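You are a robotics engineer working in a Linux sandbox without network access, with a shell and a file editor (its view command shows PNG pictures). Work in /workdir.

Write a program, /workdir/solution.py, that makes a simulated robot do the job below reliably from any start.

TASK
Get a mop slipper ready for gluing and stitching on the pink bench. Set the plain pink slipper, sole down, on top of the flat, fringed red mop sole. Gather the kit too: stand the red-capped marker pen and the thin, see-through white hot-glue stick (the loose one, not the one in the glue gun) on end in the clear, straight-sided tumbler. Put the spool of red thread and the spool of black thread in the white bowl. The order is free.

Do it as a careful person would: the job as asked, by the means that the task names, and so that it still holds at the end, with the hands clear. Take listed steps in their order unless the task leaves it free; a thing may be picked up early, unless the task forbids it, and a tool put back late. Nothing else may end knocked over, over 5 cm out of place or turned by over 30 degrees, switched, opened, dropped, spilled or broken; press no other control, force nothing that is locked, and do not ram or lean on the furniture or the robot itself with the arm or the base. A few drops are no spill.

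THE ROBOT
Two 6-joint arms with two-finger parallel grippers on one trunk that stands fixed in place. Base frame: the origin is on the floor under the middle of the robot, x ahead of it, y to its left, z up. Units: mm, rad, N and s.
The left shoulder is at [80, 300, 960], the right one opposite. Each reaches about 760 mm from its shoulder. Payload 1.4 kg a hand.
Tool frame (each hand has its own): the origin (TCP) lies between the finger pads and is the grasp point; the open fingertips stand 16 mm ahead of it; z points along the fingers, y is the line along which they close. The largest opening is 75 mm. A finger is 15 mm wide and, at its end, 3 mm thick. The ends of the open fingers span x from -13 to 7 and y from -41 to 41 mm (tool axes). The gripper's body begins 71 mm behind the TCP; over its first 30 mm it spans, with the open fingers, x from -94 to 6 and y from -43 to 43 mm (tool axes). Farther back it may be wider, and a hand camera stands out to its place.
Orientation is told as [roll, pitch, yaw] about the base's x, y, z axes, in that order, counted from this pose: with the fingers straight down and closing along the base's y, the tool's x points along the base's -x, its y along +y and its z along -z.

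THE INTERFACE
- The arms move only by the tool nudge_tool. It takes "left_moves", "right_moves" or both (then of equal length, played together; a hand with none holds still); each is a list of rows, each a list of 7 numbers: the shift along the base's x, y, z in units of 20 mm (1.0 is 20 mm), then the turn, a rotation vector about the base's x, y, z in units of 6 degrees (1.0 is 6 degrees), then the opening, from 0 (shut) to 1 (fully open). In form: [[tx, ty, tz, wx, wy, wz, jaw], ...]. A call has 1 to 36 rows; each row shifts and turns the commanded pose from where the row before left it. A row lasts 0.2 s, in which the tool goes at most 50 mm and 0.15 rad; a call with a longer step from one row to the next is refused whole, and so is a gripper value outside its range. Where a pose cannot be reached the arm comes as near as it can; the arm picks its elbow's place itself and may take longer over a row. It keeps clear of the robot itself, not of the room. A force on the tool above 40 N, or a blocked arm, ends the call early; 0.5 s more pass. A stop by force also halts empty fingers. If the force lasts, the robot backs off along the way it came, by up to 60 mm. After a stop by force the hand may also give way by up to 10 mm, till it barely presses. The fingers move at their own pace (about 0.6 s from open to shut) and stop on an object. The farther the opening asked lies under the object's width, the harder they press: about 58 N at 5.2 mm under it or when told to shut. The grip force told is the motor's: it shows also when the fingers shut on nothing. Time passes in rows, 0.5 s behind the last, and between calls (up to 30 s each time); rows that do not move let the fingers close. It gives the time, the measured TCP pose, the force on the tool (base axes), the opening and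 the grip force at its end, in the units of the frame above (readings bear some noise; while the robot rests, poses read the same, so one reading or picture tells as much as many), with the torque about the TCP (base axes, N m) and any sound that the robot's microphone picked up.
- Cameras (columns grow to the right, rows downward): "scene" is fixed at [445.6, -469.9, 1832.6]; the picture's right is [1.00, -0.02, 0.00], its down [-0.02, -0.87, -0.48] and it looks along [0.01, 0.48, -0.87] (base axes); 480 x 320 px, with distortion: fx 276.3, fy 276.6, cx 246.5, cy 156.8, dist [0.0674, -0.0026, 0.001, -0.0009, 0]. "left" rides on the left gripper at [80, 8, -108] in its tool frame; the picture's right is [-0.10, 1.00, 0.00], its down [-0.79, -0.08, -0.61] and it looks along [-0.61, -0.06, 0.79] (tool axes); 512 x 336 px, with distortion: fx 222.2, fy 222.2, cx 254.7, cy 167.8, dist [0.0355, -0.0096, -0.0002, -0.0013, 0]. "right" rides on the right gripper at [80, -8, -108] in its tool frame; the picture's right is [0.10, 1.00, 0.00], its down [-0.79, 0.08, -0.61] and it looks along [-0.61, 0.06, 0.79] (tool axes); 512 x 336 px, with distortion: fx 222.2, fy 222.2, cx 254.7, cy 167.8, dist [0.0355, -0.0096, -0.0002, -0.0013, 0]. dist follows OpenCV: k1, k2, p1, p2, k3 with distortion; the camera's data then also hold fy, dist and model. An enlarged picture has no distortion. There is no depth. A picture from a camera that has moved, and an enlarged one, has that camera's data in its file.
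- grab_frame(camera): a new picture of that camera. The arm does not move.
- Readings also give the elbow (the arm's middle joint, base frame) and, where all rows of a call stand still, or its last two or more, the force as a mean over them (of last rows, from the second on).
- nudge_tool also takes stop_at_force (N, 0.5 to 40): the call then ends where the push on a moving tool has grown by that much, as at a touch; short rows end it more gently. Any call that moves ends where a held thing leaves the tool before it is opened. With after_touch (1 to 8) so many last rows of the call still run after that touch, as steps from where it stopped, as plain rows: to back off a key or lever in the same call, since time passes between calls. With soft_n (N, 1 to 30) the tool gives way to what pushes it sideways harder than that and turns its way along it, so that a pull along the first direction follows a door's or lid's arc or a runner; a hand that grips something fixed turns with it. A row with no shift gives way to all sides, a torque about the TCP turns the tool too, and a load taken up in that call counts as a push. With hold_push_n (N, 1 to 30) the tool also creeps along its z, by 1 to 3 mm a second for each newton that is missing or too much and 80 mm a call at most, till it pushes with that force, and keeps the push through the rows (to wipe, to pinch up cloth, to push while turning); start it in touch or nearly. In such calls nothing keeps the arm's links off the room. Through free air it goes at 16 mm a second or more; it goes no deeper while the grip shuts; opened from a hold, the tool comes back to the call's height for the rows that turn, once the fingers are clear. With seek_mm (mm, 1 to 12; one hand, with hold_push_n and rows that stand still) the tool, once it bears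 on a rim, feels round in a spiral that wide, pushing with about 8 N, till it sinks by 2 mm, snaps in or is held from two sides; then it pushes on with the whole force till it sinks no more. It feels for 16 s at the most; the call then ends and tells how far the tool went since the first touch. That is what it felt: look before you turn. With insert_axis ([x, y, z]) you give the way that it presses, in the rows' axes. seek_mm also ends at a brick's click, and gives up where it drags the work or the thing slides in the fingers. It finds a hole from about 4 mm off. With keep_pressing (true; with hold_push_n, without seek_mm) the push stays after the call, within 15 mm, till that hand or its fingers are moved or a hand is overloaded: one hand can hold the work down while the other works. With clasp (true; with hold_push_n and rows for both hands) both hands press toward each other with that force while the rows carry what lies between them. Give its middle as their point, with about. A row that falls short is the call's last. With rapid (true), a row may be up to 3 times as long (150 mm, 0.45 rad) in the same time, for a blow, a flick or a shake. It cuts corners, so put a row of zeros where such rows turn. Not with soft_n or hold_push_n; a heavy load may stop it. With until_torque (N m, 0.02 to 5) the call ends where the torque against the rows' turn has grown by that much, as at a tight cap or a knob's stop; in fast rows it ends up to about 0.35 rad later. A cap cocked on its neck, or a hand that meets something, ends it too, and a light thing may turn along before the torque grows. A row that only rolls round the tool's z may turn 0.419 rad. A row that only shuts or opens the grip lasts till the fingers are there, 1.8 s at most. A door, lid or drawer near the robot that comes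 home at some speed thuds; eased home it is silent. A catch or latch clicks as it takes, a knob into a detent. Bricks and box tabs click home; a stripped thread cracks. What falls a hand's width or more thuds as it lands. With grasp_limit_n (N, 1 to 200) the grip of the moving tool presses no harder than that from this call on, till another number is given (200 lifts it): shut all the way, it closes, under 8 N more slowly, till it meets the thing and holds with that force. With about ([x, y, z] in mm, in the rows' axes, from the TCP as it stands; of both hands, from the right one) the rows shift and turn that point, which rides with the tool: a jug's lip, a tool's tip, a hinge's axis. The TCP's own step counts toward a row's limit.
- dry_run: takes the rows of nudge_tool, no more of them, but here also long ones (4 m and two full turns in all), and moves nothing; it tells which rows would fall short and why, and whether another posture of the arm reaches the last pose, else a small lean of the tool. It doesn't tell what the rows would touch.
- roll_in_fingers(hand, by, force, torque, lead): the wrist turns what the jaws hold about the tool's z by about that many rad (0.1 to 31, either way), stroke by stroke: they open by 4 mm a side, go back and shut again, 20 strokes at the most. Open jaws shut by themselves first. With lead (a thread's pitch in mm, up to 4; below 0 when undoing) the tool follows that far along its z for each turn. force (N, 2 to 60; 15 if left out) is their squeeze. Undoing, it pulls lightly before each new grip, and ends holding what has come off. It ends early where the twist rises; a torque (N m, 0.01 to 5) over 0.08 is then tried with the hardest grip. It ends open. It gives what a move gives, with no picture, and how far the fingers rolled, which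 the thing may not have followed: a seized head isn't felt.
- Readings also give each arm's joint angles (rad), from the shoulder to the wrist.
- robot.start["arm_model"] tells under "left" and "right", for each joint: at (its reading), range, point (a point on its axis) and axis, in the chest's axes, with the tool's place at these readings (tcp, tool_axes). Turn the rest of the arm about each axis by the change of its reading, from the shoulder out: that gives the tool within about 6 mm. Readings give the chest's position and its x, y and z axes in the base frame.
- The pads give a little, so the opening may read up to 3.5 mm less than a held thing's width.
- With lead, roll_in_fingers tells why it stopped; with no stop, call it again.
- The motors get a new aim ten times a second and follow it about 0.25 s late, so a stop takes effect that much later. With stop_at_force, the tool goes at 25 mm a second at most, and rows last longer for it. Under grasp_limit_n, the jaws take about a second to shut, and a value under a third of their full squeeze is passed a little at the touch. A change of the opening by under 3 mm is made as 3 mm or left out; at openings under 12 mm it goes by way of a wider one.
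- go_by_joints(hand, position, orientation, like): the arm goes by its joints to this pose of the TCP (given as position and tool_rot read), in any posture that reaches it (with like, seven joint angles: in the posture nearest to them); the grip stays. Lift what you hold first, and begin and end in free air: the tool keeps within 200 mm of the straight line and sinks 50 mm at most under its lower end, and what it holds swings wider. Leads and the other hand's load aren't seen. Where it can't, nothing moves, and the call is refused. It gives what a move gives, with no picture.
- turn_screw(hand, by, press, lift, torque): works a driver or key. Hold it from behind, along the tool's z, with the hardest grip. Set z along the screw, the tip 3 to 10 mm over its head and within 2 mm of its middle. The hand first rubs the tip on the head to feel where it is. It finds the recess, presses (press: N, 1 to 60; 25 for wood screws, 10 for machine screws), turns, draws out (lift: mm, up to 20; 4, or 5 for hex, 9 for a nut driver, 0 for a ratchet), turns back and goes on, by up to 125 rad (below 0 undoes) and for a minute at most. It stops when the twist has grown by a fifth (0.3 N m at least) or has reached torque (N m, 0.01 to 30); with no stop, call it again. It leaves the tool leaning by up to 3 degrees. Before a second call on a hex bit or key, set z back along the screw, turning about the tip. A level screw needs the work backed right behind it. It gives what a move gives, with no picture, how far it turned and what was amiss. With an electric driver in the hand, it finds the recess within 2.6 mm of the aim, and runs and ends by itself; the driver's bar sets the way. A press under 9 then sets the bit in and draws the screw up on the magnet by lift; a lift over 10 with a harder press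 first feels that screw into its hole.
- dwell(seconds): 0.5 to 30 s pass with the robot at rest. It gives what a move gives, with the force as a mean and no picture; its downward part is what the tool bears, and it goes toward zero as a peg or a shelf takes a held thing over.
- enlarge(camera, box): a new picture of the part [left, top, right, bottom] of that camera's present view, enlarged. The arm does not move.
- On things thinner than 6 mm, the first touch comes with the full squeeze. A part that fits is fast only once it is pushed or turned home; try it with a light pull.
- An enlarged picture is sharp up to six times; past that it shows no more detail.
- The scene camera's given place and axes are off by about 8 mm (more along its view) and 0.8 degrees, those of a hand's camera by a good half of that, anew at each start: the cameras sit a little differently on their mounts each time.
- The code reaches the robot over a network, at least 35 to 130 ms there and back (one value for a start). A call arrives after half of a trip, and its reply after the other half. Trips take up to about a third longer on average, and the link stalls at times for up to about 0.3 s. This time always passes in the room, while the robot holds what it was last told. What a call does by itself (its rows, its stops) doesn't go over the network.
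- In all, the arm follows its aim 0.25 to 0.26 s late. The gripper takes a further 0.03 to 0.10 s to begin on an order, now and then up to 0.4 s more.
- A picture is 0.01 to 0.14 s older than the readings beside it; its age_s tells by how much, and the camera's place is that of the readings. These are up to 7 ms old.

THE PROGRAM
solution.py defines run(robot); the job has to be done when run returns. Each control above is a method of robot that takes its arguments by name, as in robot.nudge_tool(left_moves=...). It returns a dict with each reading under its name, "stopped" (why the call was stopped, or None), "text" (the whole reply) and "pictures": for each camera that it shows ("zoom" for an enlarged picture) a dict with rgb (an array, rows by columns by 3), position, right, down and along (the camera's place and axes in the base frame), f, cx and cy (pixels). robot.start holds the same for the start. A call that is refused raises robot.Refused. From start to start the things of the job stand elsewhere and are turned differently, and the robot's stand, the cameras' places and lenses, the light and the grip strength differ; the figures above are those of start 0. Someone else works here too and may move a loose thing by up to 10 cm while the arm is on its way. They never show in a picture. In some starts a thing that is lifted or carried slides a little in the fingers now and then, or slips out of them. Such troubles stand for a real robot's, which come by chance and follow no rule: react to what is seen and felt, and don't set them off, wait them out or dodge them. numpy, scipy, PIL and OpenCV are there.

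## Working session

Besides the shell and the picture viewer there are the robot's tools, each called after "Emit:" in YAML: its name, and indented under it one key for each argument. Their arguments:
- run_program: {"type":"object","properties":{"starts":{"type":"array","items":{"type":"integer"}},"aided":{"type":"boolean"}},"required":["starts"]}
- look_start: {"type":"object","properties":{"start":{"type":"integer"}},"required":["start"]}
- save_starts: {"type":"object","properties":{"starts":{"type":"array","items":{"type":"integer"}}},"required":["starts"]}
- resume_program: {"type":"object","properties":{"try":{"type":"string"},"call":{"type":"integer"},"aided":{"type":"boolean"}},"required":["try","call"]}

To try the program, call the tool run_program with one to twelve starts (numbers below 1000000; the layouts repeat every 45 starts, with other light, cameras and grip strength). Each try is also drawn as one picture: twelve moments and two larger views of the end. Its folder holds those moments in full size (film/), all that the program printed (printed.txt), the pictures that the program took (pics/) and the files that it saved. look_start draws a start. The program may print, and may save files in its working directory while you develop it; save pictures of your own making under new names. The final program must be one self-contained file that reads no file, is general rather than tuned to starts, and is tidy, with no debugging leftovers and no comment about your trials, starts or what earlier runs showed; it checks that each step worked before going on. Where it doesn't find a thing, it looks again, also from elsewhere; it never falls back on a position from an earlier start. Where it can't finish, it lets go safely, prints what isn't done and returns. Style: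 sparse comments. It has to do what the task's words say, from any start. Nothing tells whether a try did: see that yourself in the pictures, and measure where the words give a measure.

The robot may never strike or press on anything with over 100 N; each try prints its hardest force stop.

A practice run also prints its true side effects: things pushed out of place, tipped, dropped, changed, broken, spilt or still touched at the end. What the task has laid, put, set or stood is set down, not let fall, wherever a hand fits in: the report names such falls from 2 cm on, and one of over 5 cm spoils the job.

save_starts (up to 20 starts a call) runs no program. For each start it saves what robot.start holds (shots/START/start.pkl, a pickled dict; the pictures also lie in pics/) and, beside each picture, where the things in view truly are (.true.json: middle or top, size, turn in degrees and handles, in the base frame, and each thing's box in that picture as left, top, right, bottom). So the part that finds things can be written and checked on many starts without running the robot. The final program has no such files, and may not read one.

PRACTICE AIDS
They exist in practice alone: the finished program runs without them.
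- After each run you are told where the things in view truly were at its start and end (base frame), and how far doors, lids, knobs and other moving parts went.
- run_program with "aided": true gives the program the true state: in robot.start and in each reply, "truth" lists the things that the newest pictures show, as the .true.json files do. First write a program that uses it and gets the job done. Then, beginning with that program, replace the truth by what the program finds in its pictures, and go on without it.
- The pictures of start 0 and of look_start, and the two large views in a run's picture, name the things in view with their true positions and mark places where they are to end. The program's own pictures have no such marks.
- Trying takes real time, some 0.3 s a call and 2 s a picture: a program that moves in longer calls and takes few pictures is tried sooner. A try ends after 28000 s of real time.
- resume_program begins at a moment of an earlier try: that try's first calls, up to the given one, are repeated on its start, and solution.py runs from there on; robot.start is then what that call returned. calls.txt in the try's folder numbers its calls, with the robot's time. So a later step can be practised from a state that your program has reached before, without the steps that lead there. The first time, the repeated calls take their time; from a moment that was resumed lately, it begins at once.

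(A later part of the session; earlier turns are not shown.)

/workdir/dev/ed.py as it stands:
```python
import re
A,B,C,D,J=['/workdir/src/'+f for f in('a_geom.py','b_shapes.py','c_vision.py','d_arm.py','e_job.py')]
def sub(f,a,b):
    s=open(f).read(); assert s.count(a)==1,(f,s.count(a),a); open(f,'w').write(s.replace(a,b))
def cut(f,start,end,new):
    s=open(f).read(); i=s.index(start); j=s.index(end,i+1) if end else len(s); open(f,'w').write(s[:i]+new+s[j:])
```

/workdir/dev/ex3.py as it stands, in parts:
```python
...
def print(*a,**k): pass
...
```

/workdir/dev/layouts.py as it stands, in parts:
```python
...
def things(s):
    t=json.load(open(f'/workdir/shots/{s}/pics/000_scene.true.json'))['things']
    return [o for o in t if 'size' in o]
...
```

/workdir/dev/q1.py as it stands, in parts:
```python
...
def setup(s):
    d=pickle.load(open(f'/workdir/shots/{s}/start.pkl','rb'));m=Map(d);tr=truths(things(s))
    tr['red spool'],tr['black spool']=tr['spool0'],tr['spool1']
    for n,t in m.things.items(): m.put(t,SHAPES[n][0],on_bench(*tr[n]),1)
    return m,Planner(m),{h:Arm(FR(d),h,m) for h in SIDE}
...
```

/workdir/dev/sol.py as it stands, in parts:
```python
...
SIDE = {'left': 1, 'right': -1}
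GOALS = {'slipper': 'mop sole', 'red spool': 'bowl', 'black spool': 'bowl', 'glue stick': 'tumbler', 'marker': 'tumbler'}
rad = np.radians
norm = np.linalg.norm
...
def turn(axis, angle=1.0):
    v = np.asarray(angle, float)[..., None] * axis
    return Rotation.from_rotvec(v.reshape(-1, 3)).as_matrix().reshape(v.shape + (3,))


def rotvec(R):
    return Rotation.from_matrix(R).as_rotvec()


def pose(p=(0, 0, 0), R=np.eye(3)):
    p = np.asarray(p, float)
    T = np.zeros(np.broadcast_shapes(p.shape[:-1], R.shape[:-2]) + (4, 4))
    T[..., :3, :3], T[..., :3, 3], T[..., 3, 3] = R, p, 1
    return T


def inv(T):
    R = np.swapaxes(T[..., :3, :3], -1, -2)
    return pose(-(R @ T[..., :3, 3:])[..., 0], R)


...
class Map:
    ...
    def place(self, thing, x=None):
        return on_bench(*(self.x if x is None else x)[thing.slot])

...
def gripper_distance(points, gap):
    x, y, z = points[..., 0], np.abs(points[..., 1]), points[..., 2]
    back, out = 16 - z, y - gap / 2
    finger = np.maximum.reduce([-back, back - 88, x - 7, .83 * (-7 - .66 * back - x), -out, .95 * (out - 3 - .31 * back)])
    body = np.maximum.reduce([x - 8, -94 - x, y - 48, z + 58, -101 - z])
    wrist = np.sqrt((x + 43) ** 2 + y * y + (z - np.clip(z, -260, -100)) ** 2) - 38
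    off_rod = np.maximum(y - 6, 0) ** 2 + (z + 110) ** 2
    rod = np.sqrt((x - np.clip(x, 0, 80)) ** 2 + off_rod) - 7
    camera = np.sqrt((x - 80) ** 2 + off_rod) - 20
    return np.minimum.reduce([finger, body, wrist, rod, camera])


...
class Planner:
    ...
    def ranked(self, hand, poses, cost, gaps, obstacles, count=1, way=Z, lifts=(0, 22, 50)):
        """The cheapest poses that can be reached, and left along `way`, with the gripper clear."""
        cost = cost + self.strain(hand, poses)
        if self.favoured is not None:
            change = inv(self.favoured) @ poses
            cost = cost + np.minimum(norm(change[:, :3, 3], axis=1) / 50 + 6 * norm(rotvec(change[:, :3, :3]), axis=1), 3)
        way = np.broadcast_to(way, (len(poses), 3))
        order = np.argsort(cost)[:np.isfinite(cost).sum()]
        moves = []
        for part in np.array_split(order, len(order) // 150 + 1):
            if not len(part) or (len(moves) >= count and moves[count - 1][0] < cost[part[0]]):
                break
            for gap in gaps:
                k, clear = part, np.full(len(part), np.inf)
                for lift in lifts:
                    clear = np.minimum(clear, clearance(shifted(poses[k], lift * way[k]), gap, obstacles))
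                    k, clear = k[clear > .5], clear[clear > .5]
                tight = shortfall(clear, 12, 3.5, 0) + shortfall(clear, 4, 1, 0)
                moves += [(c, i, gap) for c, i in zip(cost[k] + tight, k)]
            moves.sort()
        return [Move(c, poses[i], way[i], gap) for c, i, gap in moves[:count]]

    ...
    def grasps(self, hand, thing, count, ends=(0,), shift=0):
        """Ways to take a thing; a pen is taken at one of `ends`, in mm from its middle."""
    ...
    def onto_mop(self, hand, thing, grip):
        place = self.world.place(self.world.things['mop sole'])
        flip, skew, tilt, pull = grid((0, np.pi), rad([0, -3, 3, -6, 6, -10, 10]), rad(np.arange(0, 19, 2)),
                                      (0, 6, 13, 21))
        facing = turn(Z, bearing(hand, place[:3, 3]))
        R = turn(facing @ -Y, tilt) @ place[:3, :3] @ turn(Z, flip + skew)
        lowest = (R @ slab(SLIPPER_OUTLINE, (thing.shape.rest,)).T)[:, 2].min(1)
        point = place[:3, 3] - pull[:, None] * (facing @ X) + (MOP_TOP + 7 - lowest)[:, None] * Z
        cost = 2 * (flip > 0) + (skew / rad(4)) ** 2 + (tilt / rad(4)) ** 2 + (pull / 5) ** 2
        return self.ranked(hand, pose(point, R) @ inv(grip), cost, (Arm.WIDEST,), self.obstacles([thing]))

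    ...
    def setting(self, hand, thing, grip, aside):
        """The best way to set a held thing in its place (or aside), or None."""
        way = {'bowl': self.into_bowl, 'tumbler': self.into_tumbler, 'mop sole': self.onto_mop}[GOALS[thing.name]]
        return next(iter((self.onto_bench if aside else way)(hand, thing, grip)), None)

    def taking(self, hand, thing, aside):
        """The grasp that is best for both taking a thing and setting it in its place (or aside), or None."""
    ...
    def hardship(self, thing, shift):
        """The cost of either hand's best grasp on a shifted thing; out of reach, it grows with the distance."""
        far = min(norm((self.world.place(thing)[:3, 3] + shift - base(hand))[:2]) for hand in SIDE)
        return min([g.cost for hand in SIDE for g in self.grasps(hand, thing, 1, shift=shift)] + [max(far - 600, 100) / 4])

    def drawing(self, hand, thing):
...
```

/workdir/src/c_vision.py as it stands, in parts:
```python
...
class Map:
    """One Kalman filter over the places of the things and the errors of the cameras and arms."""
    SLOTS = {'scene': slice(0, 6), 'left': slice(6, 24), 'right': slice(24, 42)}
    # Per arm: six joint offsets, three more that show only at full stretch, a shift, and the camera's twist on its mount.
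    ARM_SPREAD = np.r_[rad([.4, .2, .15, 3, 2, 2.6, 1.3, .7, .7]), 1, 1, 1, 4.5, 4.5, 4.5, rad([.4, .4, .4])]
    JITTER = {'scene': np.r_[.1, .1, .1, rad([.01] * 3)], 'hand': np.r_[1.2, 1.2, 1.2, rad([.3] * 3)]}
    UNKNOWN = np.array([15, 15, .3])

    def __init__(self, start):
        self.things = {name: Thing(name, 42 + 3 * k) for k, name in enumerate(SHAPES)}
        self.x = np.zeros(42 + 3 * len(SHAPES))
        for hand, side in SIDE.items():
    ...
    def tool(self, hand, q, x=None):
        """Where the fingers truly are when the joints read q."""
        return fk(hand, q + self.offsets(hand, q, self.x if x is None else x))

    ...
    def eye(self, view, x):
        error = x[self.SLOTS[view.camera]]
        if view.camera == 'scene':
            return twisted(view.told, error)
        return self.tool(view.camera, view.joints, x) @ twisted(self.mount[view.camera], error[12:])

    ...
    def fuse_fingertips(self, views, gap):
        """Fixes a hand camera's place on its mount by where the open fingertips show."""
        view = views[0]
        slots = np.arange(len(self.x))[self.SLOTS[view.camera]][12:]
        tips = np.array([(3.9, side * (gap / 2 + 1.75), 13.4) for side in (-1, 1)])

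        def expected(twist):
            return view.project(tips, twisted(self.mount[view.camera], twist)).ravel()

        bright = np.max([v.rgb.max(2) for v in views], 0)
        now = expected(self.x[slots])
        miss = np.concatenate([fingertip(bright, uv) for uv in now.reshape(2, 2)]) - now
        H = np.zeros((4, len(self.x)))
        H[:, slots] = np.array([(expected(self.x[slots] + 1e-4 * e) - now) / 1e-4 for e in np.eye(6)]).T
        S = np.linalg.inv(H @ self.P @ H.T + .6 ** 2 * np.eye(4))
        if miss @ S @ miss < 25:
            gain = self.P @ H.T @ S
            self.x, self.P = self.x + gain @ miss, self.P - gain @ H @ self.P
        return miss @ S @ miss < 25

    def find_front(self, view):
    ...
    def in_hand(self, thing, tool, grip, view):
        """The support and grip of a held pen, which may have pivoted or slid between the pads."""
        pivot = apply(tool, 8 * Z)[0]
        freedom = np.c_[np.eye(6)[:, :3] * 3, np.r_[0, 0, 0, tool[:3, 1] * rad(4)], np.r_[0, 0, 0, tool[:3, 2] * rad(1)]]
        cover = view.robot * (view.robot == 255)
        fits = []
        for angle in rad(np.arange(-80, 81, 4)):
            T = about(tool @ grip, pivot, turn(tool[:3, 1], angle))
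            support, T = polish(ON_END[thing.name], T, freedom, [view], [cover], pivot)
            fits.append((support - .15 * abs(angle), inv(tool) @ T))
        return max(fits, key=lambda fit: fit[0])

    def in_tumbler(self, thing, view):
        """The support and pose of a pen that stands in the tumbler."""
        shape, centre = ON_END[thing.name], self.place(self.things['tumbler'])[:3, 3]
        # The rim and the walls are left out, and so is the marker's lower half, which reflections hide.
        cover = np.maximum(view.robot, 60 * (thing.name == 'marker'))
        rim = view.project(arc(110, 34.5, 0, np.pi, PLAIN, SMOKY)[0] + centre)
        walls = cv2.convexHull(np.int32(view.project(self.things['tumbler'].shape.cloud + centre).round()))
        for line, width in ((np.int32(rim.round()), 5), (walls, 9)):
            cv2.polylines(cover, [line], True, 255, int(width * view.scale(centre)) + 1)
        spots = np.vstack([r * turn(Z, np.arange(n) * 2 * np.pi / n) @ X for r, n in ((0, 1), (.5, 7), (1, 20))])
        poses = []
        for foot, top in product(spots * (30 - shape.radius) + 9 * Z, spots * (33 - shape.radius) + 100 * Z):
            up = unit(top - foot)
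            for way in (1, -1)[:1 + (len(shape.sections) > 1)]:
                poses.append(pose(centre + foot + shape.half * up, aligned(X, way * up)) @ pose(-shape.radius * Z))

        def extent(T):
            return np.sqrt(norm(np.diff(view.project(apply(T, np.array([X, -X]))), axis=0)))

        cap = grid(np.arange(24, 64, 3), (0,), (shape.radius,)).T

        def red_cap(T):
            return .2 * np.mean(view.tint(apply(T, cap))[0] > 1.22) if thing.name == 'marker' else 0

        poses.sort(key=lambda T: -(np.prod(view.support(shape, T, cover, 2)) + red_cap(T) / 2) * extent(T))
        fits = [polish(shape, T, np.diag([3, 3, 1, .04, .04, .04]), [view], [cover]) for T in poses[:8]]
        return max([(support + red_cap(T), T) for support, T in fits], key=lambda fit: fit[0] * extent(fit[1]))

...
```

```bash
cd /workdir/dev && n=$(grep -n STOPPED ../runs/025_start174/notes.txt | head -1 | cut -d: -f1); sed -n "$((n-14)),$((n+8))p" ../runs/025_start174/notes.txt | sed -e 's/  */ /g; s/\[ /[/g; s/ \]/]/g; s/\.0\b//g' | cut -c1-260; echo; n=$(grep -n STOPPED ../runs/025_start176/notes.txt | head -1 | cut -d: -f1); sed -n "$((n-6)),$((n+8))p" ../runs/025_start176/notes.txt | sed -e 's/  */ /g; s/\[ /[/g; s/ \]/]/g; s/\.0\b//g' | cut -c1-260
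```

```text
 36 fuse [scene] -> mop s:[1.00,0.51] slipp:[0.86,0.93] red s:[0.87,1.00] 
 36 search [slipper,25] -> [0.80,S,[597.1 261.5 800.]] 
 36 look [left,slipper] -> 
 36 taking [left,slipper,False] -> Move(c3.3 p[581.9 261.4 850.4] pitch20 gap75) 
 37 go [[581.9 261.4 920.4]] -> err [-0.8 -1.2 -1.8] F [-1.9, 0, -0.3] gap 75 n=2 
 37 approach [left,slipper,f,70] -> Move(c3.3 p[581.9 261.4 850.4] pitch20 gap75) 
 39 go [[581.9 261.4 892.]] -> err [-0.9 1. -2.3] F [4.3, -0.5, -1.1] gap 75 n=2 
 41 fuse [left] -> mop s:[0.90,0.37] bowl:[1.00,0.27] slipp:[0.78,0.55] red s:[0.91,1.00] 
 41 fuse [scene] -> mop s:[1.00,0.51] bowl:[1.00,0.08] slipp:[0.86,0.95] red s:[0.88,1.00] 
 41 search [slipper,25] -> [0.77,S,[597.3 261.7 800.]] 
 41 look [left,slipper] -> 
 41 last_look [left,slipper,Move(c3.3 p[581.9 261.4 850.4] pitch20 gap75)] -> [582.1 261.5 850.4] 
 42 go [[582.1 261.5 892.]] -> err [-0.6 -0.5 1.9] F [12.2, -0.7, 0.9] gap 75 n=1.2 
 45 go [[582.1 261.5 850.4],7] -> err [1.9 -0.5 1.8] F [0.8, 0.5, 3.4] gap 75 n=2 
 46 STOPPED stopped in row 1 (left hand): the force on the tool passed its limit at 40 N (the readings are from after the stop); the commanded pose is now the measured one
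 46 SETBACK in set_jaw stopped in row 1 (left hand): the force on the tool passed its limit at 40 N (the readings are from after the stop); the commanded pose is now the measured one
 47 set_jaw [75.00] -> gap 75 at [579.9 260.6 854.7]
 48 go [[579.9 260.6 904.7],12] -> err [-0.3 0.7 -0.7] F [-6.5, 0.4, -0.9] gap 75 n=None 
 49 travel [left,[235. 300. 975.]] -> err [-1.4 -2.1 -1.1] gap 75 
 49 withdraw [left] -> 
 51 fuse [scene] -> mop s:[0.99,1.00] slipp:[0.97,0.81] 
 51 fuse [scene] -> mop s:[1.00,0.51] bowl:[1.00,0.72] slipp:[0.96,1.00] red s:[0.88,1.00] 
 51 in_place [slipper,scene] -> False 

131 fuse [scene] -> bowl:[1.00,0.61] marke:[0.97,0.42] red s:[0.90,0.77] tumbl:[0.89,0.79] 
131 search [red spool,25] -> [0.76,S,[710.6 -214.1 800.]] 
131 look [right,red spool] -> 
131 last_look [right,red spool,Move(c16.7 p[708.1 -216.5 838.] pitch60 gap48)] -> [708.1 -216.5 838.] 
132 go [[708.1 -216.5 857.]] -> err [0.3 -0.6 -0.5] F [-1.3, -0.4, -1.7] gap 48 n=1.2 
135 go [[708.1 -216.5 838.],7] -> err [3.8 -0.1 8.9] F [-3.5, 0.4, -0.1] gap 48 n=2 
136 STOPPED stopped in row 1 (right hand): the held thing left the tool; the commanded pose is now the measured one
136 SETBACK in set_jaw stopped in row 1 (right hand): the held thing left the tool; the commanded pose is now the measured one
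137 set_jaw [14] -> gap 13.9 at [712.9 -213.3 854.5]
138 go [[712.9 -213.3 904.5],12] -> err [-2.6 -0.2 -9.6] F [0.1, 0.9, -0.1] gap 13.9 n=None 
139 travel [right,[235. -300. 975.]] -> err [-0.9 0.4 1.6] gap 13.9 
139 withdraw [right] -> 
141 fuse [scene] -> bowl:[1.00,1.00] red s:[0.10,1.00] tumbl:[0.97,0.66] 
141 fuse [scene] -> bowl:[1.00,0.61] marke:[0.98,0.42] red s:[0.11,1.00] tumbl:[0.93,1.00] 
141 search [red spool,140] -> [0.72,lying,[698.7 -199.3 800.]] 
```

View /workdir/start0/pics/000_scene.png

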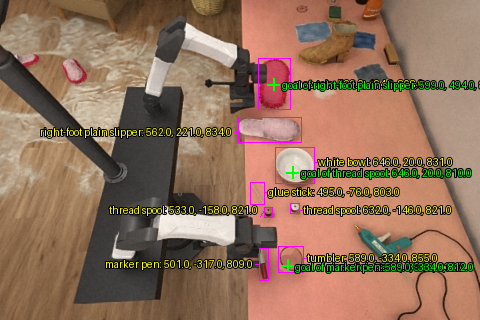

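```bash
cd /workdir/dev && cat q1.py; cat s.py; ls ../runs/025_start241
```

```text
from u import *
from layouts import things
from multiprocessing import Pool
class FR:
    def __init__(s,d): s.start=d
def setup(s):
    d=pickle.load(open(f'/workdir/shots/{s}/start.pkl','rb'));m=Map(d);tr=truths(things(s))
    tr['red spool'],tr['black spool']=tr['spool0'],tr['spool1']
    for n,t in m.things.items(): m.put(t,SHAPES[n][0],on_bench(*tr[n]),1)
    return m,Planner(m),{h:Arm(FR(d),h,m) for h in SIDE}
def desc(h,m,T):
    q=m.joints(h,T)[0];return 'p%dr%d'%(np.degrees(np.arccos(-T[2,2])),np.degrees(q[5]))
def sim(s,move=None):
    cv2.setNumThreads(1)
    m,pl,arms=setup(s);o='%2d'%s;t0=time.time()
    if move: move(m)
    todo=[m.things[n] for n in GOALS]
    for _ in range(9):
        if not todo: break
        c=pl.choose(todo)
        if not c: break
        h,t,means=c;arm=h;n=t.name;t.tries+=.5 if means=='draw' else 1;aside=means=='aside'
        if means=='draw':
            g=pl.drawing(arm,t);o+=' | DRAW %s %s %.0f %s %s tip%s'%(n[:2],h,g.cost,desc(h,m,g.pose),g.haul[:2].round(),(apply(g.pose,16*Z)[0]-m.place(t)[:3,3]).round());m.x[t.slot][:2]+=.8*g.haul[:2];continue
        g=pl.taking(arm,t,aside);grip=seated(t.shape,inv(g.pose)@m.place(t))[0];p=pl.setting(h,t,grip,aside);T=p.pose@grip
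        if g.cost>=8 or aside: o+=' | %s%s%s %.0f+%.0f %s>%s'%('ASIDE '*aside,n[:2],'L'*(h=='left' and n!='slipper'),g.cost-p.cost,p.cost,desc(h,m,g.pose),desc(h,m,p.pose))
        else: o+=' '+n[0]+'L'*(h=='left' and n!='slipper')
        if aside or n=='slipper': m.put(t,SHAPES[n][-1] if not aside else t.shape,T,1)
        else: t.known=False;t.stowed=shifted(T,-m.place(m.things[GOALS[n]])[:3,3])
        if not aside: todo.remove(t)
    return o+(' FAIL %s'%[t.name for t in todo] if todo else '')+' %.0fs'%(time.time()-t0)
if __name__=='__main__':
    for o in Pool(2).imap(sim,list(map(int,sys.argv[1:])) or range(45)): print(o,flush=True)
"""verdict per run: python3 dev/s.py PREFIX"""
import sys,glob,pickle,re,numpy as np
def verdict(d):
    L=pickle.load(open(d+'/log.pkl','rb')); N=open(d+'/notes.txt').read()
    out=[];bad=[]
    T=L[-1][2].get('truth') or []
    g=lambda n:[t for t in T if t['name']==n]
    xy=lambda a,b:np.hypot(*(np.array(a['centre'])-b['centre'])[:2])
    if T:
        try:
            s,m=g('right-foot plain slipper')[0],g('mop sole')[0]
            dy=(s['yaw']-m['yaw']+180)%360-180
            out.append('sl %2.0f/%4.0f/%d'%(xy(s,m),dy,s['tilt']))
            if xy(s,m)>25 or min(abs(dy),180-abs(dy))>15 or s['tilt']>8 or not 812<s['foot_top_z'][0]<820: bad.append('slipper')
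        except IndexError: bad.append('slipper?')
        b=g('white bowl')
        for s in g('thread spool'):
            out.append('sp %2.0f/%2d'%(xy(s,b[0]),s['tilt']))
            if xy(s,b[0])>60 or s['foot_top_z'][0]>850: bad.append('spool')
        if len(g('thread spool'))<2: bad.append('spool?')
        t=g('tumbler')
        for n in('marker pen','glue stick'):
            if (not g(n) or not t): (out if n=='glue stick' and 'glue' not in open(d+'/printed.txt').read() else bad).append(n[:2]+'?');continue
            s=g(n)[0]; out.append('%s %2.0f/%d/%.0f'%(n[:2],xy(s,t[0]),s['tilt'],s['foot_top_z'][0]-800))
            if xy(s,t[0])>30 or s['tilt']<45 or s['foot_top_z'][0]>830 or t[0]['tilt']>5: bad.append(n)
    sb=re.findall(r'SETBACK in \w+ (.*)',N)
    pr=open(d+'/printed.txt').read().strip().replace('\n','; ')
    return '%-14s %s | %s | t%.0f %s %s %s %s'%(d.split('/')[-1],'OK ' if T and not bad else 'BAD '+','.join(bad) if T else '?',' '.join(out),L[-1][2].get('t',0) or next(r['t'] for n,k,r in L[::-1] if 't' in r),re.findall(r'cpu \d+',N)[-1],'CRASH' if 'Traceback' in N else '',[x[:40] for x in sb] or '',pr[:90])
if __name__=='__main__':
    for p in sys.argv[1:]:
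        for d in sorted(glob.glob('/workdir/runs/%s_*'%p),key=lambda d:int(d.split('start')[-1])):
            try: print(verdict(d))
            except FileNotFoundError: print(d,'no log')
calls.txt
film
film.png
hand.pkl
log.pkl
notes.txt
pics
printed.txt
solution.py
views.pkl
```

```bash
cd /workdir/dev && sed -e 's/cost = 2 \* (flip > 0)/cost = FLIP[0] * (flip > 0)/' sol.py > /tmp/solf.py && echo 'FLIP=[2]' >> /tmp/solf.py && cat > q6.py <<'E'
import sys
sys.path.insert(0,'/tmp')
import solf; sys.modules['sol']=solf
from q1 import *
def one(s):
    cv2.setNumThreads(1)
    m,pl,arms=setup(s);t=m.things['slipper'];mop=m.things['mop sole']
    o='%2d sl(%d,%d,%d) mop(%d,%d,%d)'%(s,*m.x[t.slot]*[1,1,57.3],*m.x[mop.slot]*[1,1,57.3])
    for f in (2,1000):
        solf.FLIP[0]=f
        best=None
        for h in SIDE:
            g=pl.taking(h,t,False)
            if g and (not best or g.cost<best[1].cost): best=(h,g)
        if not best: o+=' none';continue
        h,g=best;grip=inv(g.pose)@m.place(t);p=pl.setting(h,t,grip,False);T=inv(m.place(mop))@p.pose@grip
        o+=' | %s %.1f %s'%(h[0],g.cost,'FLIP' if T[0,0]<0 else 'same')
        if T[0,0]>0: break
    return o
if __name__=='__main__':
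    for o in Pool(2).imap(one,range(45)): print(o,flush=True)
E
time python3 q6.py
```

```text
 0 sl(562,221,-9) mop(599,494,83) | l 1.1 same
 1 sl(600,111,0) mop(681,343,-162) | l 2.6 FLIP | l 1000.6 FLIP
 2 sl(647,135,175) mop(687,431,4) | l 3.1 FLIP | l 1001.1 FLIP
 3 sl(577,202,-178) mop(617,423,31) | l 2.5 FLIP | l 1000.5 FLIP
 4 sl(600,161,0) mop(637,417,-170) | l 2.4 FLIP | l 1000.4 FLIP
 5 sl(557,144,-1) mop(752,342,-170) | l 3.2 FLIP | l 1001.2 FLIP
 6 sl(600,161,0) mop(713,373,0) | l 0.9 same
 7 sl(614,215,3) mop(583,484,-179) | l 2.3 FLIP | l 1000.3 FLIP
 8 sl(565,143,173) mop(623,372,153) | l 0.5 same
 9 sl(733,231,178) mop(742,443,-162) | l 5.9 same
10 sl(650,111,0) mop(652,367,-11) | l 0.6 same
11 sl(650,161,0) mop(698,322,0) | l 0.7 same
12 sl(698,182,175) mop(699,411,157) | l 2.1 same
13 sl(600,161,0) mop(586,398,-159) | l 2.2 FLIP | l 1000.2 FLIP
14 sl(600,161,0) mop(646,375,178) | l 2.4 FLIP | l 1000.4 FLIP
15 sl(647,168,8) mop(762,360,2) | l 1.4 same
16 sl(600,211,0) mop(537,448,-89) | l 1.5 same
17 sl(576,118,0) mop(663,282,6) | l 0.5 same
18 sl(650,211,0) mop(701,420,20) | l 0.9 same
19 sl(659,132,-5) mop(676,380,-160) | l 2.6 FLIP | l 1000.6 FLIP
20 sl(636,164,3) mop(644,382,177) | l 2.4 FLIP | l 1000.4 FLIP
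21 sl(611,150,1) mop(626,356,7) | l 0.3 same
22 sl(699,152,169) mop(536,410,-90) | l 1.1 same
23 sl(600,161,0) mop(625,339,-171) | l 2.3 FLIP | l 1000.3 FLIP
24 sl(553,202,167) mop(689,410,-175) | l 0.9 same
25 sl(658,142,-171) mop(674,319,5) | l 2.9 FLIP | l 1000.9 FLIP
26 sl(614,156,-173) mop(605,356,170) | l 0.5 same
27 sl(600,161,0) mop(663,348,3) | l 0.5 same
28 sl(650,161,0) mop(731,422,-1) | l 1.2 same
29 sl(617,98,-169) mop(624,365,92) | l 7.3 FLIP | l 9.9 same
30 sl(600,111,0) mop(625,314,161) | l 2.3 FLIP | l 1000.3 FLIP
31 sl(608,174,-175) mop(576,389,19) | l 2.4 FLIP | l 1000.4 FLIP
32 sl(569,72,1) mop(710,257,178) | l 2.9 FLIP | l 1000.9 FLIP
33 sl(733,185,-39) mop(604,412,178) | l 3.4 FLIP | l 1001.4 FLIP
34 sl(640,166,-5) mop(549,429,-108) | l 2.4 FLIP | l 16.2 same
35 sl(649,158,-12) mop(586,464,108) | l 4.8 same
36 sl(619,141,-177) mop(746,413,-174) | l 5.5 same
37 sl(600,161,0) mop(646,384,156) | l 2.5 FLIP | l 1000.5 FLIP
38 sl(615,194,9) mop(673,461,-6) | l 0.7 same
39 sl(600,261,0) mop(583,486,2) | l 0.3 same
40 sl(582,153,3) mop(767,388,4) | l 1.4 same
41 sl(582,149,1) mop(630,391,0) | l 0.4 same
42 sl(719,105,-6) mop(715,274,4) | l 1.2 same
43 sl(591,108,179) mop(565,409,106) | l 1.3 same
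44 sl(629,159,3) mop(704,354,169) | l 2.9 FLIP | l 1000.9 FLIP
real	0m4.388s
user	0m7.577s
sys	0m0.553s
```

```bash
cd /workdir/dev && cat mk.py; awk 'length>120{print FILENAME": "FNR": "length}' ../src/*.py; python3 -m pyflakes sol.py 2>&1 | head; python3 - <<'E'
import re,collections
s=open('sol.py').read()
names=re.findall(r'def (\w+)',s)+re.findall(r'^(\w+) =',s,re.M)+re.findall(r'self\.(\w+) =',s)
for n in sorted(set(names)):
    if len(re.findall(r'\b%s\b'%n,s))<2: print('unused',n)
print(len(s.split('\n')),len(s))
E
```

```text
import glob,sys
src=''.join(open(f).read() for f in sorted(glob.glob('/workdir/src/[a-y]_*.py')))
open('/workdir/dev/sol.py','w').write(src.rstrip()+'\n')
if len(sys.argv)>1:
    tail=''.join(open(f).read() for f in sys.argv[1:] if f!='final')
    open('/workdir/solution.py','w').write(src.rstrip()+'\n'+tail)
../src/a_geom.py: 15: 121
../src/c_vision.py: 225: 122
../src/c_vision.py: 417: 121
../src/c_vision.py: 433: 121
../src/d_arm.py: 108: 122
../src/d_arm.py: 186: 122
../src/d_arm.py: 359: 123
python3.13: No module named pyflakes
1621 82570
```

```bash
cd /workdir/dev && python3 - <<'E'
from ed import *
sub(A,"""GOALS = {'slipper': 'mop sole', 'red spool': 'bowl', 'black spool': 'bowl', 'glue stick': 'tumbler', 'marker': 'tumbler'}""",
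"""GOALS = {'slipper': 'mop sole', 'red spool': 'bowl', 'black spool': 'bowl',
         'glue stick': 'tumbler', 'marker': 'tumbler'}""")
sub(C,"""    # Per arm: six joint offsets, three more that show only at full stretch, a shift, and the camera's twist on its mount.""",
"""    # Per arm: six joint offsets, three more that show only at full stretch, a shift, and its camera's twist.""")
sub(C,"""        freedom = np.c_[np.eye(6)[:, :3] * 3, np.r_[0, 0, 0, tool[:3, 1] * rad(4)], np.r_[0, 0, 0, tool[:3, 2] * rad(1)]]
""","""        freedom = np.c_[np.eye(6)[:, :3] * 3, np.r_[np.zeros((3, 2)), tool[:3, 1:3] * rad([4, 1])]]
""")
sub(C,"""        spots = np.vstack([r * turn(Z, np.arange(n) * 2 * np.pi / n) @ X for r, n in ((0, 1), (.5, 7), (1, 20))])""",
"""        spots = np.vstack([r * turn(Z, np.arange(n) * 2 * np.pi / n) @ X for r, n in ((0, 1), (.5, 7), (1, 20))])""")
sub(D,"""    finger = np.maximum.reduce([-back, back - 88, x - 7, .83 * (-7 - .66 * back - x), -out, .95 * (out - 3 - .31 * back)])""",
"""    finger = np.maximum.reduce([-back, back - 88, x - 7, .83 * (-7 - .66 * back - x), -out,
                                .95 * (out - 3 - .31 * back)])""")
sub(D,"""            cost = cost + np.minimum(norm(change[:, :3, 3], axis=1) / 50 + 6 * norm(rotvec(change[:, :3, :3]), axis=1), 3)
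""","""            apart = norm(change[:, :3, 3], axis=1) / 50 + 6 * norm(rotvec(change[:, :3, :3]), axis=1)
            cost = cost + np.minimum(apart, 3)
""")
sub(D,"""        return min([g.cost for hand in SIDE for g in self.grasps(hand, thing, 1, shift=shift)] + [max(far - 600, 100) / 4])
""","""        costs = [g.cost for hand in SIDE for g in self.grasps(hand, thing, 1, shift=shift)]
        return min(costs + [max(far - 600, 100) / 4])
""")
sub(C,"""        return miss @ S @ miss < 25
""","")
E
awk 'length>120{print FILENAME": "FNR": "$0}' ../src/*.py
```

```text
../src/c_vision.py: 416:                 spots = spots[(mop.known & (norm(spots[:, :2] - self.x[mop.slot][:2], axis=1) < 75)) == bool(shape.rest)]
```

```bash
cd /workdir/dev && python3 - <<'E'
from ed import *
sub(C,"""                spots = spots[(mop.known & (norm(spots[:, :2] - self.x[mop.slot][:2], axis=1) < 75)) == bool(shape.rest)]
""","""                on_mop = mop.known & (norm(spots[:, :2] - self.x[mop.slot][:2], axis=1) < 75)
                spots = spots[on_mop == bool(shape.rest)]
""")
E
python3 mk.py tail.py; python3 -c "import sys; sys.path.insert(0,'/workdir'); import solution"; rm -rf ../src_bak4; cp -r ../src ../src_bak4; df -h /workdir | tail -1; du -sh ../runs
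```

```text
/dev/vda        252G  9.5G   72G  12% /
7.5G	../runs
```

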